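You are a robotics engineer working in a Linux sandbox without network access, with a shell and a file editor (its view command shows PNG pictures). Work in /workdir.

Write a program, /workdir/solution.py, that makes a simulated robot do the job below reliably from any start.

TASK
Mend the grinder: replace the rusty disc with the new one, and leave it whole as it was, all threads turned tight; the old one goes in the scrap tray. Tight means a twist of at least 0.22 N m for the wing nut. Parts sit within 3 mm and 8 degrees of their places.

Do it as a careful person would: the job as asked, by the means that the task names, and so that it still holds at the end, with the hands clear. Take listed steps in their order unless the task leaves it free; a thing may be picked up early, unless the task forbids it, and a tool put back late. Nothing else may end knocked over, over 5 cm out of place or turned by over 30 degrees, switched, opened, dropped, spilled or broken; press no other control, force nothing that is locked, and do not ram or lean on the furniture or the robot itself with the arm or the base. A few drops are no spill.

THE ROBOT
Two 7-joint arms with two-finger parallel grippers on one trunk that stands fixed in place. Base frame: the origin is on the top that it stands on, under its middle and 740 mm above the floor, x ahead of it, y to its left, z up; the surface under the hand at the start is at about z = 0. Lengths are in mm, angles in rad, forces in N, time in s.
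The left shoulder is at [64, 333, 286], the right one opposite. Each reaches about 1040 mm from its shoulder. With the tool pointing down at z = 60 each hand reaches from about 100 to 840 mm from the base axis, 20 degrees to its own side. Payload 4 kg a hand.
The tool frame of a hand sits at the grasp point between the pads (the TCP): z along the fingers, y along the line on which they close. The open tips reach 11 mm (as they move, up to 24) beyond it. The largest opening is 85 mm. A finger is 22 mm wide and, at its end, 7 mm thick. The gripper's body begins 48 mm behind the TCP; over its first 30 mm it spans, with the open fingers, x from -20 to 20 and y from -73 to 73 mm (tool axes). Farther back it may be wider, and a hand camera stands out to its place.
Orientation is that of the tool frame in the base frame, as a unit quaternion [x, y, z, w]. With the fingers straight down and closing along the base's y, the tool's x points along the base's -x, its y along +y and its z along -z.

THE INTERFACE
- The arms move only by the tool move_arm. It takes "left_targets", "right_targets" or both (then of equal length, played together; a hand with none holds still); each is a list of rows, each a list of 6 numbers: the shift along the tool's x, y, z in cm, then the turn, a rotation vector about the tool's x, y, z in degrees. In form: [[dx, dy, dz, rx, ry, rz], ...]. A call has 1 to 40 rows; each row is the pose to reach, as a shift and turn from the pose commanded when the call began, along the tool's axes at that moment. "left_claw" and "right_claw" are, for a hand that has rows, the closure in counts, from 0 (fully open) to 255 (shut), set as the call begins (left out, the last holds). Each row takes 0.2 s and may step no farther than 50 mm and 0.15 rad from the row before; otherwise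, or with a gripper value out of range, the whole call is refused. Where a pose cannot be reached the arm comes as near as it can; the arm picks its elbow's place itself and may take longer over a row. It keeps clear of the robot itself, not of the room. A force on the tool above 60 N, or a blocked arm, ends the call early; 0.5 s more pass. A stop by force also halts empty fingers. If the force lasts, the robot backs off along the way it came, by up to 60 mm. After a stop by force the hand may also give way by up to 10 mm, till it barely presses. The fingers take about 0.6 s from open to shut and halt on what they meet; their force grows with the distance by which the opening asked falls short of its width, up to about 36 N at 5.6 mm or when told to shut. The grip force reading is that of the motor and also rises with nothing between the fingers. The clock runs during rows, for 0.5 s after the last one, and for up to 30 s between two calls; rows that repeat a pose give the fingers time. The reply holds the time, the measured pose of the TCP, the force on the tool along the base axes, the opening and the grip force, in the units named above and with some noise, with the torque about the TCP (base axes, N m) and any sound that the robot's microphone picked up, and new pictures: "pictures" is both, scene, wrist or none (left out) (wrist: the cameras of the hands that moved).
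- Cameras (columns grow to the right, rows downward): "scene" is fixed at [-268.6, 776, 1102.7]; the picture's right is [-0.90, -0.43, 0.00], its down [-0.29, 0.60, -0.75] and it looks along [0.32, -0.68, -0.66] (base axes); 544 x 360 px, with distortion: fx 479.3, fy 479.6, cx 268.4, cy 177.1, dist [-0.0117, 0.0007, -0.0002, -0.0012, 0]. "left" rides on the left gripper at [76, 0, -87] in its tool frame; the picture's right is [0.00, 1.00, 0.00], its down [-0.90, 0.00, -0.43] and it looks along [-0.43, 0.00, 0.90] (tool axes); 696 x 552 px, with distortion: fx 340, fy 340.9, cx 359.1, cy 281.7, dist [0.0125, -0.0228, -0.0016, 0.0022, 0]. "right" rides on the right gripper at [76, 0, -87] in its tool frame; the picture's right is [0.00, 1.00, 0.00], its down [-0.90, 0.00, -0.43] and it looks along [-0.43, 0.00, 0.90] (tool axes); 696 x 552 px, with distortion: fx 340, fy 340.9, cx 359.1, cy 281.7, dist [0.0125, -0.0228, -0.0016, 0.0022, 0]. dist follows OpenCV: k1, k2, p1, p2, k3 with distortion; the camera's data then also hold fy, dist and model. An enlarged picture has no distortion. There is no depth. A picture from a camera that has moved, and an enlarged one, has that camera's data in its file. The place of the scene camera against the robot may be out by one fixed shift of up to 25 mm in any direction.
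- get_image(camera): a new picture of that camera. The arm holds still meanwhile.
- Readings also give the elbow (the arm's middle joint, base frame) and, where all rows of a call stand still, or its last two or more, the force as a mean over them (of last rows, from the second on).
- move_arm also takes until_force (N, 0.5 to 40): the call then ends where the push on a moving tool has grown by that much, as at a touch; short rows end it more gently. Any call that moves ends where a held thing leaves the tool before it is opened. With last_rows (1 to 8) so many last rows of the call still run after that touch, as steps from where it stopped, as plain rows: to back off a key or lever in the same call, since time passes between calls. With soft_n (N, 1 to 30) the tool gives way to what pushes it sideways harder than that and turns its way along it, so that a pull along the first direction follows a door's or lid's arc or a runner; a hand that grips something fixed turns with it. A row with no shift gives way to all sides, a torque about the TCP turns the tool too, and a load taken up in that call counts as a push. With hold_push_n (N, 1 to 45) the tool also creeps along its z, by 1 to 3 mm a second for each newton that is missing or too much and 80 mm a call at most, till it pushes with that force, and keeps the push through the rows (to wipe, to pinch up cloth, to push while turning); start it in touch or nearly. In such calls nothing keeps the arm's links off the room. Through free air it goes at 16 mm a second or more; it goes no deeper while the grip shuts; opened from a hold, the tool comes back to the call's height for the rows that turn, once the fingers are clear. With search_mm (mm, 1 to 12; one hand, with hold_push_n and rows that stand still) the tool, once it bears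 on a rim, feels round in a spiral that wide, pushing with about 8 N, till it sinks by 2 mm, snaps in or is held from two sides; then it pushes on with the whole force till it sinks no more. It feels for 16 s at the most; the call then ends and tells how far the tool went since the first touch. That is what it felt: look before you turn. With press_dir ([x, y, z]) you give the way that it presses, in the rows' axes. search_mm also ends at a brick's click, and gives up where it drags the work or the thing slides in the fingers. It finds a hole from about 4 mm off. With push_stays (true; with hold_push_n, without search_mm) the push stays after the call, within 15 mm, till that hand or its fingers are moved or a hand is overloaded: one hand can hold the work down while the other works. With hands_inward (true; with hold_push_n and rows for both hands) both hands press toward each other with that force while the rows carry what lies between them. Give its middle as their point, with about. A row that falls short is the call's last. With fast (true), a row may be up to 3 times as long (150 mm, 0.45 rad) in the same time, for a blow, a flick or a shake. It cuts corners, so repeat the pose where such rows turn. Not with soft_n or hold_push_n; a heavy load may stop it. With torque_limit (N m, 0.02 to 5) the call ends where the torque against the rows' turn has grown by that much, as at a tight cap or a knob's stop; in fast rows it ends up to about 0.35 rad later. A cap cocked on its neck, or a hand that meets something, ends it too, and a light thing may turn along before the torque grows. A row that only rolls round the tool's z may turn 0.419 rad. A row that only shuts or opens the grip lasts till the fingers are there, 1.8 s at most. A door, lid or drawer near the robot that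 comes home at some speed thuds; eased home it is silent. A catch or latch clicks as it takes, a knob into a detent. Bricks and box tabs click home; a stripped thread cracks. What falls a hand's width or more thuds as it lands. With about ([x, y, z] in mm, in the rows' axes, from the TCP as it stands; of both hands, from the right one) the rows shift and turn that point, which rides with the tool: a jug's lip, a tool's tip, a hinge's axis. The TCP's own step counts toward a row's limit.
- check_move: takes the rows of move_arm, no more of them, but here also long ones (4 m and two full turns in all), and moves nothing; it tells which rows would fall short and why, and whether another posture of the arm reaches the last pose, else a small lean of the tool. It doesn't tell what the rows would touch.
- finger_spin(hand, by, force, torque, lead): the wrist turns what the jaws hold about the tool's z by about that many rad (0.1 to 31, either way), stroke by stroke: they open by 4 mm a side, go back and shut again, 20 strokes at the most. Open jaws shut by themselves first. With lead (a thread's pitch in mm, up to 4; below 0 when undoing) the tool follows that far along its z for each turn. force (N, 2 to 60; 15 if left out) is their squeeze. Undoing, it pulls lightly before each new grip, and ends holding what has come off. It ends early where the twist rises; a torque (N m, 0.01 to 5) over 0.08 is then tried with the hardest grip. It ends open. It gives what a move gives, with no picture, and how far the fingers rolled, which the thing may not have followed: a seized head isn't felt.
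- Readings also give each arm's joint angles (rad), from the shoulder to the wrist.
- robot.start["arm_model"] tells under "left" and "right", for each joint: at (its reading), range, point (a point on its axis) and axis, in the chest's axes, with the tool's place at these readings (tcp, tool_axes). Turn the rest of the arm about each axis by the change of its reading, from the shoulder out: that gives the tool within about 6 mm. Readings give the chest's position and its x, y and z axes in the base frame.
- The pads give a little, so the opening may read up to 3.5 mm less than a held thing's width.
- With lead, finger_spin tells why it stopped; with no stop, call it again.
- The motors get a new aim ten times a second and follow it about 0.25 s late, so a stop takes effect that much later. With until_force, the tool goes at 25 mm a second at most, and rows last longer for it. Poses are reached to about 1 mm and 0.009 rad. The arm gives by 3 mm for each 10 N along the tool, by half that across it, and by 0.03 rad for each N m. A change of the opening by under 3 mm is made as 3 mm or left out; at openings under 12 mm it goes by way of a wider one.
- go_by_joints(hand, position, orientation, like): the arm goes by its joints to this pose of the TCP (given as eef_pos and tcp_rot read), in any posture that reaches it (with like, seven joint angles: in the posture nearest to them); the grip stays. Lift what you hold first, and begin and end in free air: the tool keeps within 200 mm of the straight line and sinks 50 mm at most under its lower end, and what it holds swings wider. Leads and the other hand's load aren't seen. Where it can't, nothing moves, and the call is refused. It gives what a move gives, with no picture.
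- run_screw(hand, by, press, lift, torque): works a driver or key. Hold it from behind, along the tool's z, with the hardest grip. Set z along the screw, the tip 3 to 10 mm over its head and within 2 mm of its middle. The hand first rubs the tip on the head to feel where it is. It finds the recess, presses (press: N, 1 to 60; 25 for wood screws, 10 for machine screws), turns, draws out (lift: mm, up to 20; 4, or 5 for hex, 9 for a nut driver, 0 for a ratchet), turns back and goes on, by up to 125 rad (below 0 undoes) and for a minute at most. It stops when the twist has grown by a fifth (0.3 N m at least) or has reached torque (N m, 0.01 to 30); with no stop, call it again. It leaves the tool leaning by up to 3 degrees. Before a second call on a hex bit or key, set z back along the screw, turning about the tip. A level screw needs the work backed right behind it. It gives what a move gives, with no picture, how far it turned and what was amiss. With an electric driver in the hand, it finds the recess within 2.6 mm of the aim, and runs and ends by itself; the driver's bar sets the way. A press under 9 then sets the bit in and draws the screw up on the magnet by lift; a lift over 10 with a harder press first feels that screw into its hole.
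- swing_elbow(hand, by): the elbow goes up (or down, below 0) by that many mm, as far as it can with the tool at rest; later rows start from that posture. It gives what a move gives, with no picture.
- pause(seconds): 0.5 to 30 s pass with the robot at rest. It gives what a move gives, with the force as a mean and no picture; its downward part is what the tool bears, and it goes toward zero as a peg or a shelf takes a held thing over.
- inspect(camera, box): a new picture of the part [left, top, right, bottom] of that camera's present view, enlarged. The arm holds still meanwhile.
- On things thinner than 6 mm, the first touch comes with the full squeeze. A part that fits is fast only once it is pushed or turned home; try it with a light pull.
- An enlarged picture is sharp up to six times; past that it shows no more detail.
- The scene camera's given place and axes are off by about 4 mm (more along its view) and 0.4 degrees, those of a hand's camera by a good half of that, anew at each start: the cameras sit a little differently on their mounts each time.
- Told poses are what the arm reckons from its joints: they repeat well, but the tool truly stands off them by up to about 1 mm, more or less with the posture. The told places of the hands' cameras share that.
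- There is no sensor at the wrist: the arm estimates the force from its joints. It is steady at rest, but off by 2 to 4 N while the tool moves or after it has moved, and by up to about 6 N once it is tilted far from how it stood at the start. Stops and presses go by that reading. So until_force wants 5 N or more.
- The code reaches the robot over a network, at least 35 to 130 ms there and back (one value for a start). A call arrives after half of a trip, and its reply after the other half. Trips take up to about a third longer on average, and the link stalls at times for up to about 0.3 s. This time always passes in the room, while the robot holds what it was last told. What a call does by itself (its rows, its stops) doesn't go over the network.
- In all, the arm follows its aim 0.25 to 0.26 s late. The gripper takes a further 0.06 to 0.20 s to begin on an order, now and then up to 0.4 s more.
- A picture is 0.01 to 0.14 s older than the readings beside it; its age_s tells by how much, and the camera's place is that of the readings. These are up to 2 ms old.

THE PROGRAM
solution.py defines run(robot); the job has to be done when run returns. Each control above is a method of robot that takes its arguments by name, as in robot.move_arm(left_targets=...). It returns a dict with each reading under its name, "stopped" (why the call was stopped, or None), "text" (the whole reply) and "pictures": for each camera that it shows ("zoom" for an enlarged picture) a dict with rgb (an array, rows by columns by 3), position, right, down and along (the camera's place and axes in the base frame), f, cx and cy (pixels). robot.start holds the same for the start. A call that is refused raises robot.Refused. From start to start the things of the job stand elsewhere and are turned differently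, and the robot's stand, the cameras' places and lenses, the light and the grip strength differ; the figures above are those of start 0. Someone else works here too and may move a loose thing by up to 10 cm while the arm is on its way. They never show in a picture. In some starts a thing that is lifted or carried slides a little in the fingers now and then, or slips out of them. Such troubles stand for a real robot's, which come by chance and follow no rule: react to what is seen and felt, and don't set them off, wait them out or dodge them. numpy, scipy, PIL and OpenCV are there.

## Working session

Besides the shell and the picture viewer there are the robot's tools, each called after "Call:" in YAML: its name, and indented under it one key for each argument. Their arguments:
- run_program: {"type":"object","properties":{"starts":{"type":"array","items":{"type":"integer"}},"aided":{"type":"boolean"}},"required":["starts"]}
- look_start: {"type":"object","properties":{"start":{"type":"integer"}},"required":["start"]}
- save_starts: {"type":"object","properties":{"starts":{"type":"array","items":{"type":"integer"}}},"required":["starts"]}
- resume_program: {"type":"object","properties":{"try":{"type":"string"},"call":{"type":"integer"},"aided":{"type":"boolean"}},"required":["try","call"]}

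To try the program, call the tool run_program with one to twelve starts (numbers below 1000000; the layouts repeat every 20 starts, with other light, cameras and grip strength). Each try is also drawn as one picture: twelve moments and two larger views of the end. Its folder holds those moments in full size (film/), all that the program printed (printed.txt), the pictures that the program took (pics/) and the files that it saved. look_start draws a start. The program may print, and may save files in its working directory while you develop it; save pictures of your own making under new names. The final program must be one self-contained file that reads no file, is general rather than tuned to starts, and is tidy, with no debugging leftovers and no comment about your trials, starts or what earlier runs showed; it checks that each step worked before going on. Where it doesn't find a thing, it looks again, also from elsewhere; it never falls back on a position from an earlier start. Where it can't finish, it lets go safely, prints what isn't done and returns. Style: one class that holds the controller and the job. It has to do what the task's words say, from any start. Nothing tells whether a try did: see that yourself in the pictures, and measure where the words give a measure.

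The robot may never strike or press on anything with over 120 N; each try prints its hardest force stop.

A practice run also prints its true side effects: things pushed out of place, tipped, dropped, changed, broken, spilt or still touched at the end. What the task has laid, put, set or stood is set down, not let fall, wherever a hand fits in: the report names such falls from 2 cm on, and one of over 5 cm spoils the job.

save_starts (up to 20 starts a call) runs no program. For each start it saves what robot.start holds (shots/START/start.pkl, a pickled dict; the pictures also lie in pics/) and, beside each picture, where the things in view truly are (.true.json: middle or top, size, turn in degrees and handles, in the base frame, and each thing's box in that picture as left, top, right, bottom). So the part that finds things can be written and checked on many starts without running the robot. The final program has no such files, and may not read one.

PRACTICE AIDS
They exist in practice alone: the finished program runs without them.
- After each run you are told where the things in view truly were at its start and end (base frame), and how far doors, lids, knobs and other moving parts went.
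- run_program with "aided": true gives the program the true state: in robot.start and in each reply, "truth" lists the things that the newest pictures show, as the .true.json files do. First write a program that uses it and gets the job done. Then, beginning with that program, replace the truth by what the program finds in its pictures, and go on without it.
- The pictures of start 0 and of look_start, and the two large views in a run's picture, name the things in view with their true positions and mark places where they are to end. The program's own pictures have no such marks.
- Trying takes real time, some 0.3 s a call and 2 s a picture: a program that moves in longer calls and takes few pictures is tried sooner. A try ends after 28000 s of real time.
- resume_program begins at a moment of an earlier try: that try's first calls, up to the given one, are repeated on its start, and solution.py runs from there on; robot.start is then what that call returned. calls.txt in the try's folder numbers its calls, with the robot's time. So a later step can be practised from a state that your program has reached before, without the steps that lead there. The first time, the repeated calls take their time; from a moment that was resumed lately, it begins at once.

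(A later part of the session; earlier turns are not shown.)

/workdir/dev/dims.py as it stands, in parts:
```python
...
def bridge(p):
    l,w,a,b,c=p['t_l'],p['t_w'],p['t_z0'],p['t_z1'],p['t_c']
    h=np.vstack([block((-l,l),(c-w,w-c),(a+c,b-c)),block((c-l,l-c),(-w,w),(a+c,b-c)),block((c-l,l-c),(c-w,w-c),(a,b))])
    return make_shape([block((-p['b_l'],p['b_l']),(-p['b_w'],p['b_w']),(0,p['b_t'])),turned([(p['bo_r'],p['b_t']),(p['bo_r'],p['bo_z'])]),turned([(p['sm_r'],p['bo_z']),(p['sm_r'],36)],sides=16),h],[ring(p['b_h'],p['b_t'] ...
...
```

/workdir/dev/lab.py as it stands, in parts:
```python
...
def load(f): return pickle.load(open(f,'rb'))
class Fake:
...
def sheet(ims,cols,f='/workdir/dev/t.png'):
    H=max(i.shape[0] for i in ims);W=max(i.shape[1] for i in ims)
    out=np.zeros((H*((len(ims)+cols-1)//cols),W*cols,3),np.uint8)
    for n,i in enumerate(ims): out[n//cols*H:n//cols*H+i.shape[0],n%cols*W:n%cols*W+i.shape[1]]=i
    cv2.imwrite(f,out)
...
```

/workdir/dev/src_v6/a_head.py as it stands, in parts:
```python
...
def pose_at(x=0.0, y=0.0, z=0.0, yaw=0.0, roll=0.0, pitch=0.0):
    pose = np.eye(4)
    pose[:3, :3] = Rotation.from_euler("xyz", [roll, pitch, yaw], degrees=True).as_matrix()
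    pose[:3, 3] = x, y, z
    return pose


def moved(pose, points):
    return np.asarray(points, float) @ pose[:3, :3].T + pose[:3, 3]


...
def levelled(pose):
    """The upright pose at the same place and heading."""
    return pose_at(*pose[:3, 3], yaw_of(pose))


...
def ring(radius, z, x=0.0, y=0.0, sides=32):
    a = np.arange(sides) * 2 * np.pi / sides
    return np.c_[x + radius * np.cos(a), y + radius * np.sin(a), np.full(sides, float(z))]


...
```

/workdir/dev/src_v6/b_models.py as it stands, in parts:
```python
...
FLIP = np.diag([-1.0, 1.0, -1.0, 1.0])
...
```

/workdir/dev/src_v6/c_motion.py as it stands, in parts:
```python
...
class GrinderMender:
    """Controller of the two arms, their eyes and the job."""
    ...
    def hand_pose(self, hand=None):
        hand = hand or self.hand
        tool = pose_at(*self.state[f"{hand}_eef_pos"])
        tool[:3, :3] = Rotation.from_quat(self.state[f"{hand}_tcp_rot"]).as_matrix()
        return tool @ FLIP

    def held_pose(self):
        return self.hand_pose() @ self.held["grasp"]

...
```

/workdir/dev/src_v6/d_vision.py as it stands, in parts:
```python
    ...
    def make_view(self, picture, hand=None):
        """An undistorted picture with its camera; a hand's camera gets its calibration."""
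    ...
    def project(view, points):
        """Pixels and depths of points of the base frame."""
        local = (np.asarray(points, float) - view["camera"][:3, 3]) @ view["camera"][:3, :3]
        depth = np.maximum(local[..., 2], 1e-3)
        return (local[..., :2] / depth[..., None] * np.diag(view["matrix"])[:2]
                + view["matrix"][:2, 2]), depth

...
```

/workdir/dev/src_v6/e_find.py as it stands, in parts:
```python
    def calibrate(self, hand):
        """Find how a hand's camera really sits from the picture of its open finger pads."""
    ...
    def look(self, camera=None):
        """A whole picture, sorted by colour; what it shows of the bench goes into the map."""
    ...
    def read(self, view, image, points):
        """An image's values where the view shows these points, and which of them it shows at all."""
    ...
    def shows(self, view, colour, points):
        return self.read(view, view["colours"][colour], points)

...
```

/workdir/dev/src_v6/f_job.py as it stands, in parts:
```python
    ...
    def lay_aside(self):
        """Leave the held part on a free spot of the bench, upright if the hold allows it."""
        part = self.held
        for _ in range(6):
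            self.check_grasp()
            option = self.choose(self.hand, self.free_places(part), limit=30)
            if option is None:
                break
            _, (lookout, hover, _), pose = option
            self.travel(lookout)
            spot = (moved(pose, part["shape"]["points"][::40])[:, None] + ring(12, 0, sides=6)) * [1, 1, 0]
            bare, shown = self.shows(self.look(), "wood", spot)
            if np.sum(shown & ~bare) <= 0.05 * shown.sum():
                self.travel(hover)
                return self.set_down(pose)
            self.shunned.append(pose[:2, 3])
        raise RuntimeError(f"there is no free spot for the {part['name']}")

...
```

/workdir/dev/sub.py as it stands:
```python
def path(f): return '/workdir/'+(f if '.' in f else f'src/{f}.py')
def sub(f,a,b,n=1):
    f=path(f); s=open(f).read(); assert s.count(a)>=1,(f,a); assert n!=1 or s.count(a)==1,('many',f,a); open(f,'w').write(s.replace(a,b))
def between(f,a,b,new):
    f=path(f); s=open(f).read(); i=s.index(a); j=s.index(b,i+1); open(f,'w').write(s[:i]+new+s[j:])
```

```bash
cd /workdir && cat src/c_motion.py
```

```text
def make_holds(point, width, depth, frames, leans=(0,), skews=(0,), straight=False):
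    """Ways to hold a part with the finger tips that far past a point of it.

    The hand starts from one of the frames, leans about the line on which it closes and may stand
    skew to the faces that it takes. Only a straight hold, from right behind, serves to fit the part.
    """
    return [{"pose": backed(pose_at(*point) @ frame @ pose_at(pitch=lean, roll=skew), tip_reach(width) - depth),
             "point": point, "width": width, "skew": skew, "straight": straight and lean == 0}
            for frame in frames for lean in leans for skew in skews]


def headings(*yaws):
    return [pose_at(yaw=yaw) for yaw in yaws]


def make_part(name, shape, marks, period, radius, seat=None, holds=(), rests=((0, 0),), peek=(0, 0, 0)):
    """What is known of a thing.

    marks: a colour with points that a picture shows in it, and the same for its surroundings;
    period: the turn after which it looks the same; seat: its place on the grinder; rests: the
    (roll, spin) in which it can lie, first upright, then the two from which it is best stood up;
    peek: where the hand waits, from the seat, to see past it.
    """
    rests = [grounded(shape, pose_at(roll=roll) @ pose_at(yaw=spin)) for roll, spin in rests]
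    rests = [shifted(rest, y=-moved(rest, marks[0][1])[:, 1].mean()) for rest in rests]
    return {"name": name, "kind": name.split()[-1], "shape": shape, "marks": marks, "period": period,
            "radius": radius, "seat": seat, "holds": holds, "rests": rests, "peek": peek,
            "pose": None, "mounted": False, "tight": False, "lost": False, "fell": False,
            "grasp": None, "straight": True}


def make_nut(name, x):
    marks = [("metal", np.vstack([ring(5.5, 8, sides=8), block((-17, -12, 12, 17), (0,), (12, 18))])),
             ("plain", np.vstack([block((-20, -8, 8, 20), (-19, 19), (5,)),
                                  block((-32, 32), (-6, 6), (10,))]))]
    holds = (make_holds((0, 0, 7), NUT_WIDTH, 5.1, headings(0, 180), (0, -20, 20, -40, 40), straight=True)
             + make_holds((0, 0, 15), 41.8, 8, headings(90, 270), range(-180, 180, 10))
             + make_holds((0, 0, 7), NUT_WIDTH, 6, headings(0, 180), range(60, 301, 15))
             + make_holds((0, 0, 11), 21.5, 5, [pose_at(roll=90), pose_at(roll=-90)], range(-180, 180, 15)))
    rests = [(0, 0), (90, 0), (119, 0), (90, 18), (90, -18), (180, 0)]
    return make_part(name, nut_shape(), marks, 180, 21, pose_at(x, 0, NUT_Z), holds, rests, (20, 0, 25))


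def make_bridge():
    marks = [("metal", np.vstack([block(np.linspace(-80, 80, 11), (-7, 0, 7), (6,)),
                                  block((-12, 0, 12), (0,), (40,)), block((-6, 6), (0,), (17,))])),
             ("plain", np.vstack([block((-80, -55, -30, 30, 55, 80), (-22, 22), (5,)),
                                  block((-96, 96), (-8, 0, 8), (5,))]))]
    holds = (make_holds((0, 0, 40), 7.7, 14.5, headings(0, 180), (0, -20, 20), straight=True)
             + make_holds((0, 0, 40), 32, 10, headings(90, 270), range(-120, 121, 10))
             + make_holds((0, 0, 5.5), 24, 6, headings(0, 180), (180,)))
    for x in (-35, 35):
        edgewise = [pose_at(roll=roll) @ turn for roll in (90, -90) for turn in headings(0, 180)]
        holds += make_holds((x, 0, 5.5), 24, 6, headings(0, 180), (0, -30, 30, 180, 150, 210))
        holds += make_holds((x, 0, 5.5), 11, 4, edgewise, (0, -30, 30))
    rests = [(0, 0), (90, 0), (118, 0), (153, 0)]
    return make_part("bridge", bridge_shape(), marks, 180, 87, pose_at(z=BRIDGE_Z), holds, rests, (0, 30, 38))


def make_disc(name, colour):
    marks = [(colour, np.vstack([ring(24, 11, sides=8), ring(41, 7, sides=16)])),
             ("plain", ring(57, 4, sides=24))]
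    around = headings(*range(0, 360, 30))
    holds = (make_holds((0, 0, 24), 29.7, 8.4, around, (0, -20, 20), straight=True)
             + make_holds((0, 0, 26), 29.7, 8, around, (-40, 40)))
    for turn in headings(*range(0, 360, 15)):
        edgewise = [turn @ pose_at(pitch=90) @ side for side in headings(90, 270)]
        holds += make_holds(moved(turn, (38, 0, 4.5)), 8.5, 7, edgewise, skews=(0, -36, 36))
    rests = [(0, 0), (180, 0)]
    return make_part(name, disc_shape(), marks, 90, 48, pose_at(z=DISC_Z), holds, rests, (55, 0, 65))


def make_tray():
    def border(x, y, z):
        return np.vstack([block(np.linspace(-x, x, 5), (-y, y), (z,)),
                          block((-x, x), np.linspace(-y, y, 5)[1:-1], (z,))])

    marks = [("red", border(74, 64, 35)), ("not red", border(100, 90, 25))]
    return make_part("scrap tray", tray_shape(), marks, 180, 113)


def make_grinder():
    """The whole grinder as it stands at the start."""
    shape = union((frame_shape(), np.eye(4)), (disc_shape(), pose_at(z=DISC_Z)),
                  (bridge_shape(), pose_at(z=BRIDGE_Z)))
    marks = [("rust", block((-22, -8, 8, 22), (-36, -27, 27, 36), (110,))),
             ("metal", block(np.linspace(-80, 80, 11), (-6, 6), (138,)))]
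    return {**make_part("grinder", shape, marks, 180, 125), "rests": [np.eye(4)]}


# ---------------------------------------------------------------- the robot

HANDS = ("left", "right")
OPEN, AJAR, SHUT = 85, 55, 0
LET_GO = 14
HOVER, BERTH = 85.0, 230.0
UPPER_ARM, FOREARM, WRIST, FOLDED = 421.0, 314.0, 310.0, 240.0
MOST_LEAN, LEAN_TOP = 62.0, 170.0
MOST_STEPS = 60
PATIENCE = 8
FAR = 2500.0
CELL = 10.0
LAYERS = np.arange(5.0, 290.0, 20.0)
CORNER = np.array([-400.0, -900.0])
CELLS = (135, 180)
VOXEL = 3.0
VOXELS = (121, 121, 68)
ON_A_PLANE = (3, 3, 0.3, 0.1, 0.1, 8)
ANYHOW = (3, 3, 3, 6, 6, 8)


class GrinderMender:
    """Controller of the two arms, their eyes and the job."""

    def __init__(self, robot):
        self.robot = robot
        self.state = robot.start
        self.aim = {hand: self.hand_pose(hand) for hand in HANDS}
        self.base, self.sense = {}, {}
        for hand in HANDS:
            model = robot.start["arm_model"][hand]
            self.base[hand] = np.add(model["point"][0], robot.start["chest position"])[:2]
            self.sense[hand] = np.sign(model["axis"][6][2])
        self.posts = [np.zeros(2), *self.base.values()]
        self.mount, self.correction, self.wood = {}, {}, {}
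        cells = np.stack(np.meshgrid(*map(np.arange, CELLS), indexing="ij"), axis=-1)
        self.ground = CORNER + CELL * cells
        self.seen = np.zeros((*CELLS, len(LAYERS)), bool)
        self.free = np.zeros_like(self.seen)
        self.clutter = self.covered = self.margins = None
        self.wall = np.array([0, 0, FAR])
        self.shunned, self.flops, self.troubles = [], [], []

        self.frame, self.stand = frame_shape(), stand_shape()
        self.trunk = make_shape([turned([(50, 0), (50, 300)], *post, 16) for post in self.posts], spacing=6.0)
        self.bench, self.plate = slab_shape(3000, 3000, 0), slab_shape(84, 61, PLATE_TOP)
        self.tray_floor = slab_shape(85, 75, TRAY_FLOOR)
        self.grinder, self.tray, self.bridge = make_grinder(), make_tray(), make_bridge()
        self.rusty, self.new = make_disc("rusty disc", "rust"), make_disc("new disc", "metal")
        self.nuts = [make_nut("first wing nut", STUD_X), make_nut("second wing nut", -STUD_X)]
        self.parts = [*self.nuts, self.bridge, self.rusty, self.new]
        for part in (*self.nuts, self.bridge, self.rusty):
            part["mounted"] = True
        self.hand = None
        self.held = None

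    # ------------------------------------------------------------ readings

    def hand_pose(self, hand=None):
        hand = hand or self.hand
        tool = pose_at(*self.state[f"{hand}_eef_pos"])
        tool[:3, :3] = Rotation.from_quat(self.state[f"{hand}_tcp_rot"]).as_matrix()
        return tool @ FLIP

    def held_pose(self):
        return self.hand_pose() @ self.held["grasp"]

    def opening(self, hand=None):
        return self.state[f"{hand or self.hand}_opening"]

    def twist(self, hand, pose=None):
        """How far the wrist is rolled from the middle of its range, now or at that pose."""
        if pose is None:
            return self.sense[hand] * np.degrees(self.state[f"{hand}_joint angles"][6])
        return wrapped(yaw_of(pose) - bearing(self.base[hand], pose[:2, 3]) - 180)

    def twisted(self, hand, point, twist):
        """The upright hand pose at this point that rolls the wrist so far."""
        return pose_at(*point, yaw=bearing(self.base[hand], point) + 180 + twist)

    # ------------------------------------------------------------ what is in the way

    def seat_of(self, part):
        return self.grinder["pose"] @ part["seat"]

    def floors(self):
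        """What things can lie on, as (shape, pose), from the lowest up."""
        floors = [(self.bench, np.eye(4)), (self.tray_floor, self.tray["pose"]), (self.plate, self.grinder["pose"])]
        return [floor for floor in floors if floor[1] is not None]

    def floor_level(self, points):
        levels = np.zeros(len(points))
        for shape, pose in self.floors():
            size = shape["bodies"][0].max(axis=0)
            levels[np.all(np.abs(moved(np.linalg.inv(pose), points)[:, :2]) < size[:2], axis=1)] = size[2]
        return levels

    def metalwork(self, but=None):
        """The grinder and its parts where they are known to be, as (shape, pose)."""
        things = [(part["shape"], part["pose"]) for part in self.parts
                  if part is not but and part is not self.held and not part["lost"]]
        things += [(self.frame, self.grinder["pose"]), (self.stand, self.grinder["pose"])]
        return [thing for thing in things if thing[1] is not None and but is not self.grinder]

    def obstacles(self, but=None):
        known = self.tray is not but and self.tray["pose"] is not None
        return self.metalwork(but) + [(self.tray["shape"], self.tray["pose"])] * known

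    @staticmethod
    def cells_of(points):
        cells = np.round((np.asarray(points)[..., :2] - CORNER) / CELL).astype(np.int32)
        return np.clip(cells, 0, np.array(CELLS, np.int32) - 1)

    def on_map(self, values, points):
        cells = self.cells_of(points)
        return values[cells[..., 0], cells[..., 1]]

    def highest(self, heights, points, radius):
        """The map's greatest height within this distance of each point."""
        around = np.vstack([[0, 0, 0], *(ring(r, 0, sides=int(r / 1.5)) for r in np.arange(radius, 5, -10))])
        return self.on_map(heights, np.asarray(points)[..., None, :2] + around[:, :2]).max(axis=-1)

    def skyline(self):
        """The map of heights with the known things drawn in."""
        heights = np.minimum(self.clutter, LAYERS[-1])
        for shape, pose in self.obstacles():
            for body in shape["bodies"]:
                corners = moved(pose, body)
                outline = cv2.convexHull(self.cells_of(corners)[:, ::-1].copy())
                heights = np.maximum(heights, cv2.fillConvexPoly(np.zeros(CELLS), outline, corners[:, 2].max()))
        return heights

    def safe_levels(self, hand, points):
        """How high the TCP has to be over these points to pass."""
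        heights, reach, hang = self.skyline(), 55, 25
        if any(part["lost"] for part in self.parts):
            heights[distances(self.ground, self.grinder["pose"][:2, 3]) < 130] = 215
        if self.held and hand == self.hand:
            reach = max(reach, self.held["radius"] + 15)
            hang = max(hang, -lowest(self.held["shape"], self.held["grasp"]))
        return np.maximum(self.highest(heights, points, reach) + hang + 15, self.highest(heights, points, 120) - 25)

    def room(self, shape, poses, but=None):
        """How far a shape keeps from all but the floors at these poses, up to 30 mm."""
        things = self.obstacles(but) + [(self.trunk, np.eye(4))]
        least = 30.0
        for pose in poses:
            points = moved(pose, shape["points"])
            clutter = self.on_map(self.clutter, points)
            least = np.min((points[:, 2] - clutter)[clutter > 0], initial=least)
            least = gap_between(shape, pose, things, least)
            if least < 0:
                break
        return least

    def passes(self, part, pose):
        """Whether a part would be free of the floors and of all else at this pose."""
        points = moved(pose, part["shape"]["points"])
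        return np.all(points[:, 2] + 1 > self.floor_level(points)) and self.room(part["shape"], [pose], part) > -1

    def wall_room(self, points):
        return np.asarray(points)[..., :2] @ self.wall[:2] + self.wall[2]

    def arm_room(self, hand, pose, heights):
        """How far the arm, elbow up, keeps from its limits, the wall and these heights with its hand at this pose."""
        shoulder, wrist = np.r_[self.base[hand], self.robot.start["chest position"][2]], backed(pose, WRIST)[:3, 3]
        span = np.linalg.norm(wrist - shoulder)
        along = (wrist - shoulder) / span
        upward = np.array([0, 0, 1]) - along[2] * along
        foot = min(UPPER_ARM, (span ** 2 + UPPER_ARM ** 2 - FOREARM ** 2) / (2 * span))
        elbow = shoulder + foot * along + np.sqrt(UPPER_ARM ** 2 - foot ** 2) * upward / np.linalg.norm(upward)
        forearm = np.linspace(wrist, elbow - [0, 0, 60], 6)
        return min(span - FOLDED, UPPER_ARM + FOREARM - span, self.wall_room(elbow) - 150,
                   np.min(forearm[:, 2] - 40 - self.highest(heights, forearm, 100)))

    def flopped(self, pose):
        """How often a hand has failed at about this pose."""
        return sum(np.linalg.norm(pose[:3, 3] - flop[:3, 3]) < 15
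                   and min(angle_between(pose @ turn, flop) for turn in headings(0, 180)) < 18 for flop in self.flops)

    def crowding(self, pose):
        """How far the hand's camera or knuckles would reach into anything at this pose."""
        points = moved(pose, np.vstack([block((-120, -95, -70), (-40, 0, 40), (60,)),
                                        block((-25, 25), (-85, 85), (40,))]))
        posts = distances(self.posts, points[1, :2]).min()
        return np.clip(np.max(self.on_map(self.clutter, points) - points[:, 2]), 0, 150) + max(0.0, 130 - posts)

    # ------------------------------------------------------------ moving

    def rows(self, hand, poses):
        """The poses as the arm's rows, whose turns run on past half a turn without a jump."""
        back, rows, last = FLIP @ np.linalg.inv(self.aim[hand]), [], np.zeros(3)
        for pose in poses:
            step = back @ pose @ FLIP
            turn = Rotation.from_matrix(step[:3, :3]).as_rotvec(degrees=True)
            whole = 360 * turn / max(np.linalg.norm(turn), 1e-9)
            last = min((turn, turn - whole), key=lambda way: np.linalg.norm(way - last))
            rows.append([*step[:3, 3] / 10, *last])
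        return {f"{hand}_targets": np.array(rows).tolist()}

    def play(self, poses, opening=None, hand=None, **options):
        """Take a hand through these poses. Returns why it stopped short, or None."""
        hand = hand or self.hand
        if opening is not None:
            options[f"{hand}_claw"] = round(255 * (1 - opening / OPEN))
        for first in range(0, len(poses), 40):
            chunk = poses[first:first + 40]
            self.state = self.robot.move_arm(**self.rows(hand, chunk), **options)
            self.aim[hand] = chunk[-1]
            stop = self.state["stopped"] or ("out of reach" in self.state["text"] and "out of reach")
            if stop or "hold_push_n" in options:
                self.aim[hand] = self.hand_pose(hand)
            if self.held and self.opening() < 1.5:
                raise RuntimeError(f"the {self.lose()['name']} slipped out of the fingers")
            if stop:
                return stop
        return None

    def lose(self):
        """Note that the held part is no longer in the hand and has to be looked for."""
        part = self.held
        part["pose"], part["lost"], part["fell"], self.held = self.held_pose(), True, True, None
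        return part

    def follow(self, poses, opening=None, hand=None):
        stop = self.play(poses, opening, hand)
        if stop:
            raise RuntimeError(f"the arm did not get through ({stop})")

    def go(self, pose, opening=None, step=45.0):
        self.follow(glide(self.aim[self.hand], pose, step), opening)

    def rise(self, by, step=20.0):
        self.go(shifted(self.aim[self.hand], z=by), step=step)

    def back_off(self, by, step=20.0):
        self.go(backed(self.aim[self.hand], by), step=step)

    def grip(self, opening):
        self.follow([self.aim[self.hand]], opening)

    def settle(self, pose):
        """Go to a pose and correct what the readings show to be left over; later moves keep the correction."""
        self.go(pose, step=25.0)
        for _ in range(3):
            miss = moved(pose, [0, 0, -25]) - moved(self.hand_pose(), [0, 0, -25])
            if np.linalg.norm(miss * [1, 1, 0.4]) < 0.55 or np.linalg.norm(miss) > 8:
                break
            self.go(shifted(pose, *0.7 * miss))
            self.aim[self.hand] = pose

    def feel(self, pose, force):
        """Go gently toward a pose till something bears on the hand. Returns how far it stays short."""
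        aim = self.aim[self.hand]
        way = pose[:3, 3] - aim[:3, 3]
        length = np.linalg.norm(way) + 1e-6
        self.play(glide(aim, pose, max(2.0, length / 24)), until_force=force)
        return float((pose[:3, 3] - self.hand_pose()[:3, 3]) @ way / length)

    def lower(self, depth, force):
        return self.feel(shifted(self.aim[self.hand], z=-depth), force)

    def rolled(self, start, angle):
        """Poses that roll the hand about its own axis."""
        count = max(1, int(np.ceil(abs(angle) / 10.01)))
        return [start @ pose_at(yaw=angle * k / count) for k in range(1, count + 1)]

    def track(self, hand, start, end, count=2):
        """A level way between two points that keeps off the wall, the trunk and the back of the arm's base."""
        base, corners = self.base[hand], [start, end]
        first, last = bearing(base, start), bearing(base, end)
        if abs(last - first) > 120:
            corners.insert(1, moved(pose_at(*base, yaw=(first + last) / 2), [BERTH, 0, 0])[:2])
        points = np.vstack([np.linspace(a, b, max(count, int(np.linalg.norm(b - a) / 28) + 2))
                            for a, b in itertools.pairwise(corners)])
        for post in self.posts:
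            keep = min(BERTH, *distances([start, end], post))
            points = post + (points - post) * np.maximum(1, keep / (distances(points, post) + 1e-6))[:, None]
        keep = np.min([self.wall_room(point) + 0.5 * distances(points, point) for point in (start, end)], axis=0)
        return points + np.outer(np.maximum(0, np.minimum(keep, 150) - self.wall_room(points)), self.wall[:2])

    def route(self, hand, goal):
        """Poses that take a hand to the goal, upright and no higher than the way calls for."""
        def lifted(pose, height):
            return shifted(pose, z=np.clip(LEAN_TOP, pose[2, 3], height) - pose[2, 3])

        start = self.aim[hand]
        if np.linalg.norm(goal[:3, 3] - start[:3, 3]) < 10 and angle_between(start, goal) < 16:
            return glide(start, goal)
        sweep = bearing(self.base[hand], goal[:2, 3]) - bearing(self.base[hand], start[:2, 3])
        twist = self.twist(hand) if tilt_of(start) < 10 else self.twist(hand, start)
        turn = self.twist(hand, goal) - twist + sweep
        turn += wrapped(yaw_of(goal) - yaw_of(start) - turn)
        track = self.track(hand, start[:2, 3], goal[:2, 3], int(abs(turn) / 7.9) + 2)
        folded = np.interp(distances(track, self.base[hand]), (FOLDED - 50, FOLDED), (400, 0))
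        levels = np.maximum(np.maximum(self.safe_levels(hand, track), folded), min(start[2, 3], goal[2, 3]))
        levels[[0, -1]] = np.maximum(levels[[0, -1]], [start[2, 3], goal[2, 3]])
        heights = np.max(levels - 1.2 * np.linalg.norm(track[:, None] - track, axis=2), axis=1)
        marks = [start, lifted(start, heights[0])]
        marks += [pose_at(*point, z, yaw_of(start) + turn * share)
                  for point, z, share in zip(track, heights, np.linspace(0, 1, len(track)))]
        marks += [lifted(goal, heights[-1]), goal]
        poses = [start]
        for mark in marks:
            if np.linalg.norm(mark[:3, 3] - poses[-1][:3, 3]) > 1 or angle_between(mark, poses[-1]) > 2:
                poses += glide(poses[-1], mark)
        return poses[1:] + [goal]

    def raise_elbow(self, hand):
        self.state = self.robot.swing_elbow(hand=hand, by=100)

    def astray(self, hand):
        """Whether a hand in free air stands off its aim, as it may after a stop; if so, the aim is put right."""
        pose, aim = self.hand_pose(hand), self.aim[hand]
        if angle_between(pose, aim) < 1.2 and np.linalg.norm(pose[:3, 3] - aim[:3, 3]) < 4:
            return False
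        self.aim[hand] = pose
        return True

    def travel(self, goal, opening=None, hand=None):
        """Take the route to the goal; by the wall or to a leaning pose in stages, with the elbow kept up."""
        def elbow_room():
            elbow = self.state[f"{hand}_elbow"]
            return min(self.wall_room(elbow), elbow[2] - 100)

        hand = hand or self.hand
        self.astray(hand)
        poses, room = self.route(hand, goal), self.wall_room(self.base[hand])
        stage = 3 if room < 480 or tilt_of(goal) > 25 else len(poses)
        for first in range(0, len(poses), stage):
            before = elbow_room()
            stop = self.play(poses[first:first + stage], opening, hand)
            if elbow_room() < min(210, room):
                self.raise_elbow(hand)
            if stop or elbow_room() < min(115, before - 5):
                self.flops.append(goal)
                raise RuntimeError(f"the arm did not get through ({stop or 'no room for the elbow'})")
        if self.astray(hand):
            self.follow(glide(self.aim[hand], goal), hand=hand)

    def straighten(self, hand):
        """Bring an empty hand that leans upright again, by the first way that is free."""
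        start, shape = self.aim[hand], hand_shape(round(self.opening(hand)))
        for rise, shift in itertools.product((80, 40, 0), [np.zeros(3), *ring(60, 0, sides=6)]):
            poses = glide(start, shifted(levelled(start), *shift + [0, 0, rise]))
            if self.room(shape, poses[1::2]) > 5 and self.reachable(hand, poses):
                return self.follow(poses, hand=hand)

    def unwind(self, hand):
        """Turn an arm's shoulder back if it has gone round, as it may while the elbow passes over it."""
        def station(angle, radius):
            return self.twisted(hand, moved(pose_at(*base, yaw=angle), [radius, 0, 550 - radius / 2]), twist)

        if abs(self.state[f"{hand}_joint angles"][2]) < 1.6:
            return
        base, twist = self.base[hand], np.clip(self.twist(hand), -120, 120)
        now = bearing(base, self.aim[hand][:2, 3])
        for angle in sorted(np.sign(base[1]) * np.arange(-45, 136, 15), key=lambda angle: abs(angle - now)):
            start = station(angle, 345)
            if self.wall_room(start[:2, 3]) > 200 and self.reachable(hand, self.route(hand, start)):
                self.travel(start, hand=hand)
                break
        else:
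            return
        for radius in (265, 300, 345):
            first, _, third, fourth, _, *last = self.state[f"{hand}_joint angles"]
            goal = station(angle, radius)
            if abs(third) < 0.6:
                break
            try:
                self.state = self.robot.go_by_joints(
                    hand=hand, position=goal[:3, 3].tolist(),
                    orientation=Rotation.from_matrix((goal @ FLIP)[:3, :3]).as_quat().tolist(),
                    like=[first - third, (radius - 300) / 400, 0, fourth, 0, *last])
                self.aim[hand] = goal
            except self.robot.Refused:
                self.follow(glide(self.aim[hand], goal), hand=hand)

    def reachable(self, hand, poses):
        """Whether a hand can go through these poses and keep away from the other one."""
        gaps = [apart(pose, self.aim[HANDS[1 - HANDS.index(hand)]]) for pose in (self.aim[hand], *poses)]
        if min(gaps) < min(215, gaps[0] - 5):
            return False
        picked = poses[::-1][::len(poses) // 40 + 1][::-1]
        try:
            return "every row is in reach" in self.robot.check_move(**self.rows(hand, picked))["text"]
        except self.robot.Refused:
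            return False

    def choose(self, hand, options, limit=14):
        """The cheapest of the (cost, poses, ...) options whose poses the hand can go through."""
        def cost(option):
            twist, last = self.twist(hand, option[1][0]), option[1][-1]
            outward = last[:2, 3] - self.base[hand]
            return (option[0] + 0.1 * abs(twist - self.twist(hand)) + 0.1 * abs(twist)
                    + 3 * max(0, abs(twist) - 145) + 3 * max(map(self.crowding, option[1][::3]))
                    + 200 * max(0, last[:2, 2] @ outward / np.linalg.norm(outward)) + 150 * flops(option))

        def flops(option):
            return max(map(self.flopped, (*option[1][:2], option[1][-1])))

        heights = self.skyline()
        options = [option for option in options
                   if flops(option) < 2 and self.arm_room(hand, option[1][-1], heights) > 0]
        if options and not self.held:
            self.unwind(hand)
        costs = np.array([cost(option) for option in options])
        for _ in range(min(limit, len(options))):
            best = costs.argmin()
            poses = options[best][1]
            self.make_room(hand, poses)
            if self.reachable(hand, self.route(hand, poses[0]) + poses[1:]):
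                return options[best]
            costs += [40 * (angle_between(poses[-1], option[1][-1]) < 20) for option in options]
            costs[best] = np.inf
        return None

    def make_room(self, hand, poses):
        """Move the other hand up and to its own side, away from where this one is going to work."""
        idle = HANDS[1 - HANDS.index(hand)]
        shares = np.linspace(0.4, 1, 5)[:, None]
        base, now = self.base[idle], self.aim[idle][:2, 3]
        places = [backed(pose, by)[:2, 3] for pose in (self.aim[hand], poses[0], poses[-1]) for by in (0, 310)]
        work = np.vstack([self.base[hand] + shares * (place - self.base[hand]) for place in places])

        def room(point):
            arm = base + shares * (point - base)
            return min(320.0, np.linalg.norm(arm[:, None] - work, axis=2).min())

        options, outward = [], np.sign(base[1])
        for radius, angle in itertools.product((150, 230, 320), range(-15, 136, 15)):
            point = moved(pose_at(*base, 480, outward * angle), [radius, 0, 0])
            if room(point[:2]) > room(now) + 35 and self.wall_room(point) > 140:
                pose = self.twisted(idle, point, np.clip(self.twist(idle), -150, 150))
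                options.append((0.15 * np.linalg.norm(point[:2] - now) - room(point[:2]), pose))
        for _, pose in sorted(options, key=first_of)[:8]:
            if self.reachable(idle, self.route(idle, pose)):
                self.travel(pose, hand=idle)
                return self.raise_elbow(idle)

    def strain(self, hand, places):
        """How badly these places lie for a hand."""
        reach = distances(places, self.base[hand])
        awkward = np.maximum(0, reach - 560) + 4 * np.maximum(0, 225 - reach)
        cramped = np.clip(480 - self.wall_room(self.base[hand]), 0, 120)
        return np.max(0.2 * reach + awkward) + cramped - 60 * (hand == self.hand)

    def hands_for(self, places):
        """The hands, that one first which lies best for these places."""
        return [self.hand] if self.held else sorted(HANDS, key=lambda hand: self.strain(hand, places))
```

```bash
cd /workdir && cat > dev/wood_test.py <<'EOF'
exec(open('/workdir/dev/lab.py').read())
from PIL import Image
run='034_start204'
def pic(n,c='right'):
    p=json.load(open(f'/workdir/runs/{run}/pics/{n:03d}_{c}.json')); p['rgb']=np.array(Image.open(f'/workdir/runs/{run}/pics/{n:03d}_{c}.png').convert('RGB')); return p
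st=load('/workdir/shots/4/start.pkl')
m=GrinderMender(Fake(st))
p0=pic(0)
# tool pose from the camera's told place
told=np.linalg.inv(m.hand_pose('right')@FLIP)@m.make_view(st['pictures']['right'])['camera']
def sethand(p,opening):
    cam=m.make_view(p)['camera']; tool=cam@np.linalg.inv(told)
    m.state=dict(m.state); m.state['right_eef_pos']=tool[:3,3]; m.state['right_tcp_rot']=Rotation.from_matrix(tool[:3,:3]).as_quat(); m.state['right_opening']=opening
    m.robot.start=dict(st,pictures={'right':p})
sethand(p0,85.2); m.calibrate('right'); m.hand='right'
m.look()
ims=[]
for n in (226,231,235,252):
    p=pic(n); sethand(p,7.7)
    m.held=m.bridge; m.bridge['grasp']=pose_at(-.3,.2,-50.5)
    v=m.look()
    pose=levelled(m.held_pose()); pose[2,3]=0
    spot = (moved(pose, m.bridge["shape"]["points"][::40])[:, None] + ring(12, 0, sides=6)) * [1, 1, 0]
    bare,shown=m.shows(v,'wood',spot)
    print(n,spot.shape,shown.sum(),(shown&~bare).sum())
    im=np.clip(v['rgb'][...,::-1],0,255).astype(np.uint8).copy()
    im[v['depths']<400]=im[v['depths']<400]//2+np.array([90,0,0],np.uint8)
    im=cv2.resize(im,None,fx=2,fy=2)
    px=m.project(v,spot)[0]*2
    for q,b,s in zip(px.reshape(-1,2),bare.ravel(),shown.ravel()):
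        cv2.circle(im,(int(q[0]),int(q[1])),2,(0,255,0) if b else (0,0,255) if s else (200,200,200),-1)
    ims.append(im[400:1104,520:920])
sheet(ims,4)
EOF
OMP_NUM_THREADS=1 python dev/wood_test.py
```

```text
226 (35, 6, 3) 1 0
231 (35, 6, 3) 4 0
235 (35, 6, 3) 8 0
252 (35, 6, 3) 11 0
```

View /workdir/dev/t.png

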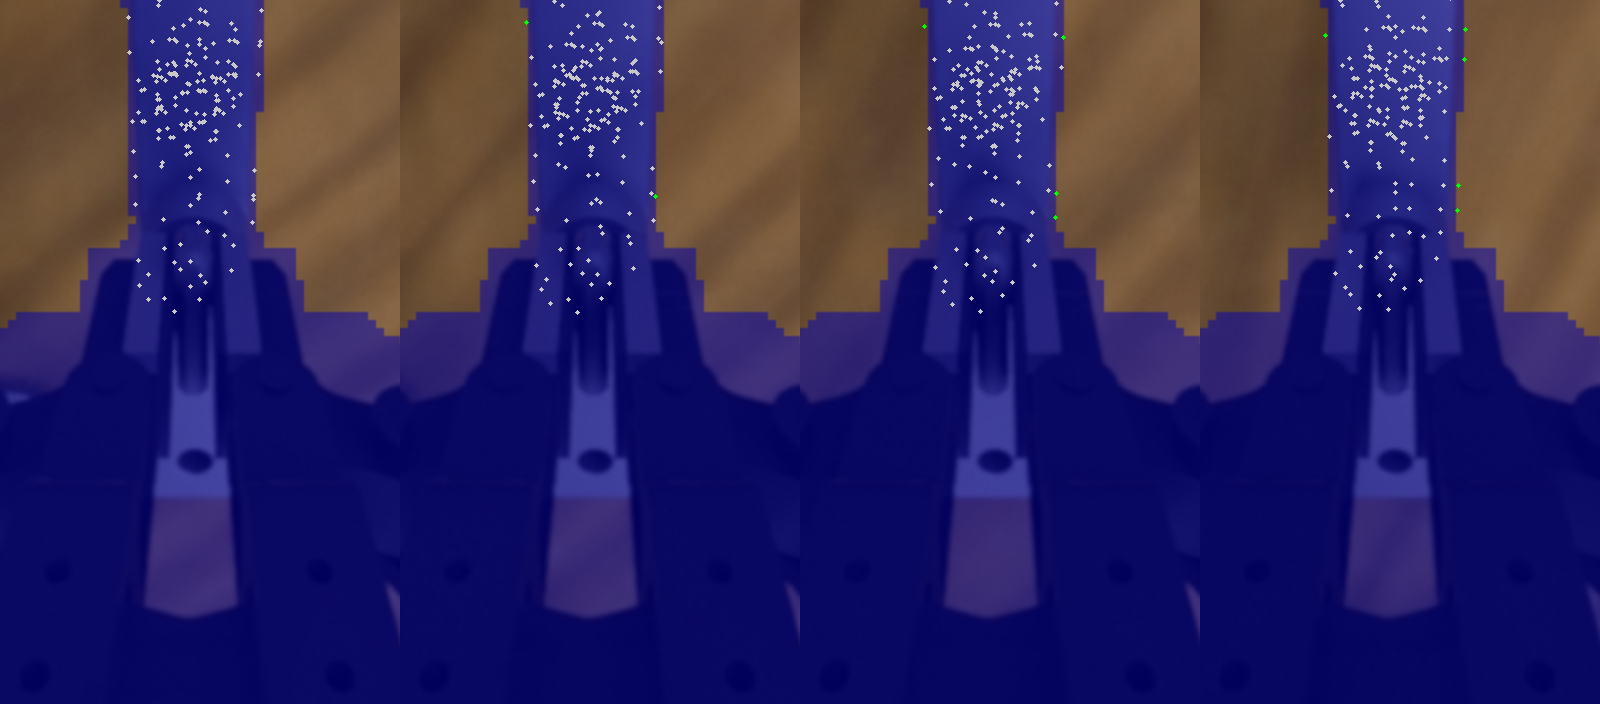

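```bash
cd /workdir && python - <<'EOF'
exec(open('dev/sub.py').read())
sub('f_job','''            spot = (moved(pose, part["shape"]["points"][::40])[:, None] + ring(12, 0, sides=6)) * [1, 1, 0]
            bare, shown = self.shows(self.look(), "wood", spot)
            if np.sum(shown & ~bare) <= 0.05 * shown.sum():
''','''            spot = moved(pose, part["shape"]["points"][::40])[:, None] + ring(8 + part["radius"] / 5, 0, sides=6)
            bare, shown = self.shows(self.look(), "wood", spot * [1, 1, 0])
            if np.mean(shown & ~bare) < 0.05:
''')
EOF
sed -i 's/ring(12, 0, sides=6)/ring(25.4, 0, sides=6)/' dev/wood_test.py && OMP_NUM_THREADS=1 python dev/wood_test.py; cat runs/034_start207/printed.txt runs/034_start200/printed.txt runs/034_start202/printed.txt; grep -n "^!!" runs/034_start207/log.txt runs/034_start200/log.txt | cut -c1-150; cat dev/show.sh
```

```text
226 (35, 6, 3) 65 0
231 (35, 6, 3) 62 0
235 (35, 6, 3) 59 0
252 (35, 6, 3) 58 0
Trouble: the bridge slipped out of the fingers.
Trouble: the first wing nut is not where it should be.
Trouble: the second wing nut is not where it should be.
The grinder is mended.
t 1125.3 calls 552 real 1375
Trouble: the bridge slipped out of the fingers.
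Trouble: the bridge slipped out of the fingers.
The grinder is mended.
t 1184.1 calls 712 real 1394
Trouble: the new disc slipped out of the fingers.
The grinder is mended.
t 1049.8 calls 537 real 1258
runs/034_start207/log.txt:432:!! bring_over_seat: the bridge slipped out of the fingers
runs/034_start207/log.txt:433:!! mount_part: the bridge slipped out of the fingers
runs/034_start207/log.txt:510:!! pick: the first wing nut is not where it should be
runs/034_start207/log.txt:511:!! take: the first wing nut is not where it should be
runs/034_start207/log.txt:512:!! start_nut: the first wing nut is not where it should be
runs/034_start207/log.txt:513:!! fasten: the first wing nut is not where it should be
runs/034_start207/log.txt:647:!! pick: the second wing nut is not where it should be
runs/034_start207/log.txt:648:!! take: the second wing nut is not where it should be
runs/034_start207/log.txt:649:!! start_nut: the second wing nut is not where it should be
runs/034_start207/log.txt:650:!! fasten: the second wing nut is not where it should be
runs/034_start200/log.txt:255:!! lay_aside: the bridge slipped out of the fingers
runs/034_start200/log.txt:256:!! take_off: the bridge slipped out of the fingers
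runs/034_start200/log.txt:537:!! bring_over_seat: the bridge slipped out of the fingers
runs/034_start200/log.txt:538:!! mount_part: the bridge slipped out of the fingers
#!/bin/bash
# show.sh RUN PATTERN [before] [after] [width]: compact log excerpt
grep -v "^      truth" /workdir/runs/$1/log.txt | sed -E 's/ F\[([^]]*)\]/ F\1/; s/ el\[[^]]*\]//; s/\{.(left|right)_claw.: ([0-9]+)\}/c\2/; s/ j7 \S+//' | grep -m${6:-1} -B${3:-10} -A${4:-5} -- "$2" | cut -c1-${5:-190}
```

```bash
cd /workdir && sed -n 492,545p runs/034_start207/log.txt | cut -c1-330; echo ....; grep -n "truth" runs/034_start207/log.txt | grep -o "^[0-9]*\|wing nut \[[^]]*\]" | tr '\n' ' ' | cut -c1-2500
```

```text
seated t660.5 #360 bridge
sight_grinder t660.5 #360 (219.3 -63.9 130.0 | r0.0 p0.0 y-45.1) 
      #361 support 0.74 at (219.4 -63.5 -1.0 | r0.3 p0.1 y-45.1)
      truth new disc [219.0, -63.0, 114.0] y45.0 t0 [100.0, 128.0]; pressure bridge [219.0, -65.0, 153.0] y135.0 t0 [130.0, 176.0]; wing nut [301.0, 161.0, 11.0] y86.0 t0 [0.0, 22.0]; wing nut [380.0, -219.0, 11.0] y-112.0 t0 [0.0, 22.0]; rusty disc [92.0, 124.0, 18.0] y-32.0 t0 [4.0, 32.0]; scrap tray [93.0, 125.0, 20.0] y-42.0
      #361 support 0.85 at (219.0 -64.4 129.0 | r0.1 p0.1 y-45.1)
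      truth new disc [219.0, -63.0, 114.0] y45.0 t0 [100.0, 128.0]; pressure bridge [219.0, -65.0, 153.0] y135.0 t0 [130.0, 176.0]; wing nut [301.0, 161.0, 11.0] y86.0 t0 [0.0, 22.0]; wing nut [380.0, -219.0, 11.0] y-112.0 t0 [0.0, 22.0]; rusty disc [92.0, 124.0, 18.0] y-32.0 t0 [4.0, 32.0]; scrap tray [93.0, 125.0, 20.0] y-42.0
fasten t660.5 #361 first wing nut
start_nut t660.5 #361 first wing nut
take t660.5 #361 first wing nut (270.2 -114.6 141.0 | r0.0 p0.0 y-45.1)
pick t660.5 #361 first wing nut (270.2 -114.6 141.0 | r0.0 p0.0 y-45.1)
approach t660.5 #361 first wing nut (270.2 -114.6 141.0 | r0.0 p0.0 y-45.1)
   #364 t663.7 r 10 {'right_claw': 90} (379.8 -220.7 110.7 | r0.0 p-0.2 y67.7) F[-0.8, -2.1, -0.4] Tz-0.11 o55.2 j7 -2.06 j3 0.3  el[197, -246, 675] 
      hold (380.4 -219.9 25.9 | r-0.1 p-0.0 y67.6) 16.3 True
sight t663.7 #364 first wing nut
      #365 support 0.93 at (380.1 -218.9 -0.5 | r0.1 p0.0 y-112.3)
      truth new disc [219.0, -63.0, 114.0] y45.0 t0 [100.0, 128.0]; pressure bridge [219.0, -65.0, 153.0] y135.0 t0 [130.0, 176.0]; wing nut [301.0, 161.0, 11.0] y86.0 t0 [0.0, 22.0]; wing nut [380.0, -219.0, 11.0] y-112.0 t0 [0.0, 22.0]; rusty disc [92.0, 124.0, 18.0] y-32.0 t0 [4.0, 32.0]; leaflet [592.0, -97.0, 133.0] y-33.0 
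   #366 t665.1 r 3  (380.1 -219.4 55.7 | r0.0 p-0.2 y67.8) F[0.7, -2.0, 1.0] Tz0.09 o55.2 j7 -1.97 j3 0.3  el[246, -229, 650] 
      #367 support 0.07 at (380.2 -218.8 -0.5 | r0.1 p0.0 y-110.9)
!! pick: the first wing nut is not where it should be
!! take: the first wing nut is not where it should be
!! start_nut: the first wing nut is not where it should be
!! fasten: the first wing nut is not where it should be
withdraw t665.1 #367
   #368 t666.2 r 1 {'right_claw': 47} (379.8 -219.2 55.3 | r-0.1 p-0.2 y67.8) F[0.8, -1.7, 1.3] Tz0.12 o69.2 j7 -1.97 j3 0.3  el[246, -229, 649] 
   #369 t671.6 r 24 {'until_force': 22} (379.7 -218.8 115.9 | r-0.1 p-0.2 y67.8) F[-0.5, -1.7, -0.9] Tz-0.09 o69.2 j7 -2.06 j3 0.4  el[192, -246, 677] 
find t671.6 #369 first wing nut
search t671.6 #369 first wing nut
   #371 t674.2 r 10 {'right_claw': 0} (380.2 -220.2 379.8 | r0.1 p0.1 y79.1) F[0.9, -0.9, 0.3] Tz0.01 o85.2 j7 -2.06 j3 0.4  el[83, -319, 706] 
   #374 t678.5 r 17 {'right_claw': 0} (380.0 -219.8 379.9 | r0.1 p-0.4 y-161.1) F[0.2, 0.1, -0.4] Tz0.01 o85.2 j7 0.02 j3 0.3  el[84, -321, 706] 
   #377 t682.8 r 17 {'right_claw': 0} (380.0 -219.5 379.6 | r-0.1 p-0.1 y-41.1) F[0.0, -2.2, -0.9] Tz0.08 o85.2 j7 2.10 j3 0.1  el[84, -324, 706] 
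      #378 spot first wing nut 0.66 (332.2 -243.4 -0.0 | r0.0 p-0.0 y69.4)
      #378 spot first wing nut 0.72 (301.6 159.9 -0.0 | r0.0 p0.0 y86.4)
      #378 spot first wing nut 0.69 (332.1 -243.1 -0.0 | r-0.0 p0.0 y69.2)
eye_on t682.8 #378 first wing nut (301.6 159.9 -0.0 | r0.0 p0.0 y86.4)
   #380 t707.6 l 3  (235.4 316.3 480.3 | r0.3 p0.2 y160.8) F[-0.4, -1.6, -1.6] Tz-0.01 o55.6 j7 0.23 j3 0.1  el[-60, 355, 688] 
   #381 t708.8 l 3  (198.3 356.5 480.1 | r0.1 p-0.3 y-176.6) F[-0.2, -1.1, 0.6] Tz0.04 o55.6 j7 0.02 j3 0.1  el[-94, 341, 678] 
   #382 t710.0 l 3  (145.3 409.7 480.5 | r0.2 p-0.2 y-154.2) F[-0.5, -0.8, 0.4] Tz0.07 o55.6 j7 -0.09 j3 0.2  el[-126, 316, 663] 
   #383 t711.2 l 3  (88.9 465.7 480.6 | r-0.1 p-0.2 y-132.0) F[0.0, -0.6, 0.3] Tz-0.02 o55.6 j7 -0.15 j3 0.4  el[-135, 292, 657] 
   #384 t712.3 l 3  (62.2 481.3 481.1 | r-0.1 p-0.2 y-117.3) F[-1.7, 0.1, 0.1] Tz-0.08 o55.6 j7 -0.25 j3 0.5  el[-131, 274, 657] 
   #385 t715.3 l 0 {'hand': 'left', 'by': 100} (62.2 481.5 481.0 | r-0.2 p-0.1 y-116.9) F[0.3, -1.4, 0.3] Tz-0.03 o55.6 j7 0.41 j3 0.1 swing_elbow el[38, 188, 681] left hand out of reach, approached as far as the arm can: row 1
   #387 t718.9 r 15 {'right_claw': 0} (301.5 160.1 189.1 | r0.1 p0.3 y29.9) F[-0.1, -1.5, 0.3] Tz0.0 o85.2 j7 2.48 j3 -0.1  el[198, -111, 618] 
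sight t718.9 #387 first wing nut 
      #388 support 0.93 at (301.6 160.9 -0.4 | r0.1 p0.0 y86.0)
      truth new disc [219.0, -63.0, 114.0] y45.0 t0 [100.0, 128.0]; pressure bridge [219.0, -65.0, 153.0] y135.0 t0 [130.0, 176.0]; wing nut [301.0, 161.0, 11.0] y86.0 t0 [0.0, 22.0]; wing nut [332.0, -243.0, 11.0] y-111.0 t0 [0.0, 22.0]; rusty disc [92.0, 124.0, 18.0] y-32.0 t0 [4.0, 32.0]; scrap tray [93.0, 125.0, 20.0] y-42.0
      truth new disc [219.0, -63.0, 114.0] y45.0 t0 [100.0, 128.0]; pressure bridge [219.0, -65.0, 153.0] y135.0 t0 [130.0, 176.0]; wing nut [301.0, 161.0, 11.0] y86.0 t0 [0.0, 22.0]; wing nut [332.0, -243.0, 11.0] y-111.0 t0 [0.0, 22.0]; rusty disc [92.0, 124.0, 18.0] y-32.0 t0 [4.0, 32.0]; scrap tray [93.0, 125.0, 20.0] y-42.0
fasten t718.9 #388 first wing nut
start_nut t718.9 #388 first wing nut
take t718.9 #388 first wing nut (270.2 -114.6 141.0 | r0.0 p0.0 y-45.1)
pick t718.9 #388 first wing nut (270.2 -114.6 141.0 | r0.0 p0.0 y-45.1)
approach t718.9 #388 first wing nut (270.2 -114.6 141.0 | r0.0 p0.0 y-45.1)
   #391 t723.9 r 20 {'right_claw': 90} (302.1 160.7 110.6 | r-0.2 p-0.2 y-94.0) F[0.0, -1.0, 0.2] Tz-0.05 o55.2 j7 0.62 j3 0.4  el[140, -48, 588] 
      hold (301.6 160.9 25.9 | r-0.1 p-0.0 y-94.0) 16.3 True
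sight t723.9 #391 first wing nut
      #392 support 0.95 at (301.5 160.5 -0.5 | r0.1 p-0.0 y86.1)
....
24 wing nut [168.0, -13.0, 152.0] wing nut [270.0, -115.0, 152.0] 39 wing nut [168.0, -13.0, 152.0] wing nut [270.0, -115.0, 152.0] 41 wing nut [168.0, -13.0, 152.0] wing nut [270.0, -115.0, 152.0] 46 wing nut [168.0, -13.0, 152.0] wing nut [270.0, -115.0, 152.0] 48 wing nut [168.0, -13.0, 152.0] wing nut [270.0, -115.0, 152.0] 120 wing nut [168.0, -13.0, 152.0] wing nut [380.0, -219.0, 11.0] 128 wing nut [168.0, -13.0, 152.0] wing nut [380.0, -219.0, 11.0] 130 wing nut [168.0, -13.0, 152.0] wing nut [380.0, -219.0, 11.0] 135 wing nut [168.0, -13.0, 152.0] wing nut [380.0, -219.0, 11.0] 137 wing nut [168.0, -13.0, 152.0] wing nut [380.0, -219.0, 11.0] 220 wing nut [301.0, 161.0, 11.0] wing nut [380.0, -219.0, 11.0] 228 wing nut [301.0, 161.0, 11.0] wing nut [380.0, -219.0, 11.0] 261 wing nut [301.0, 161.0, 11.0] wing nut [380.0, -219.0, 11.0] 274 wing nut [301.0, 161.0, 11.0] wing nut [380.0, -219.0, 11.0] 293 wing nut [301.0, 161.0, 11.0] wing nut [380.0, -219.0, 11.0] 308 wing nut [301.0, 161.0, 11.0] wing nut [380.0, -219.0, 11.0] 347 wing nut [301.0, 161.0, 11.0] wing nut [380.0, -219.0, 11.0] 371 wing nut [301.0, 161.0, 11.0] wing nut [380.0, -219.0, 11.0] 396 wing nut [301.0, 161.0, 11.0] wing nut [380.0, -219.0, 11.0] 398 wing nut [301.0, 161.0, 11.0] wing nut [380.0, -219.0, 11.0] 413 wing nut [301.0, 161.0, 11.0] wing nut [380.0, -219.0, 11.0] 449 wing nut [301.0, 161.0, 11.0] wing nut [380.0, -219.0, 11.0] 450 wing nut [301.0, 161.0, 11.0] wing nut [380.0, -219.0, 11.0] 459 wing nut [301.0, 161.0, 11.0] wing nut [380.0, -219.0, 11.0] 475 wing nut [301.0, 161.0, 11.0] wing nut [380.0, -219.0, 11.0] 495 wing nut [301.0, 161.0, 11.0] wing nut [380.0, -219.0, 11.0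] 497 wing nut [301.0, 161.0, 11.0] wing nut [380.0, -219.0, 11.0] 507 wing nut [301.0, 161.0, 11.0] wing nut [380.0, -219.0, 11.0] 535 wing nut [301.0, 161.0, 11.0] wing nut [332.0, -243.0, 11.0] 536 wing nut [301.0, 161.0, 11.0] wing nut [332.0, -243.0, 11.0] 546 wing nut [301.0, 161.0, 11.0] wing nut [332.0, -243.0, 11.0] 565 wing nut [284.0, -128.0, 178.0] wing nut [332.0, -243.0, 11.0] 633 wing nut [270.0, -115.0, 152.0] wing nut [332.0, -243.0, 11.0] 635 wing nut [270.0, -115.0, 152.0] wing nut [332.0, -243.0, 11.0] 646 wing nut [270.0, -115.0, 152.0] wing nut [332.0, -243.0, 11.0] 666 wing nut [270.0, -115.0, 152.0] wing nut [332.0, -243.0, 11.0] 667 wing nut [270.0, -115.0, 152.0] wing nut [332.0, -243.0, 11.0] 677 wing nut [270.0, -115.0, 152.0] wing nut [332.0, -243.0, 11.0] 696 wi
```

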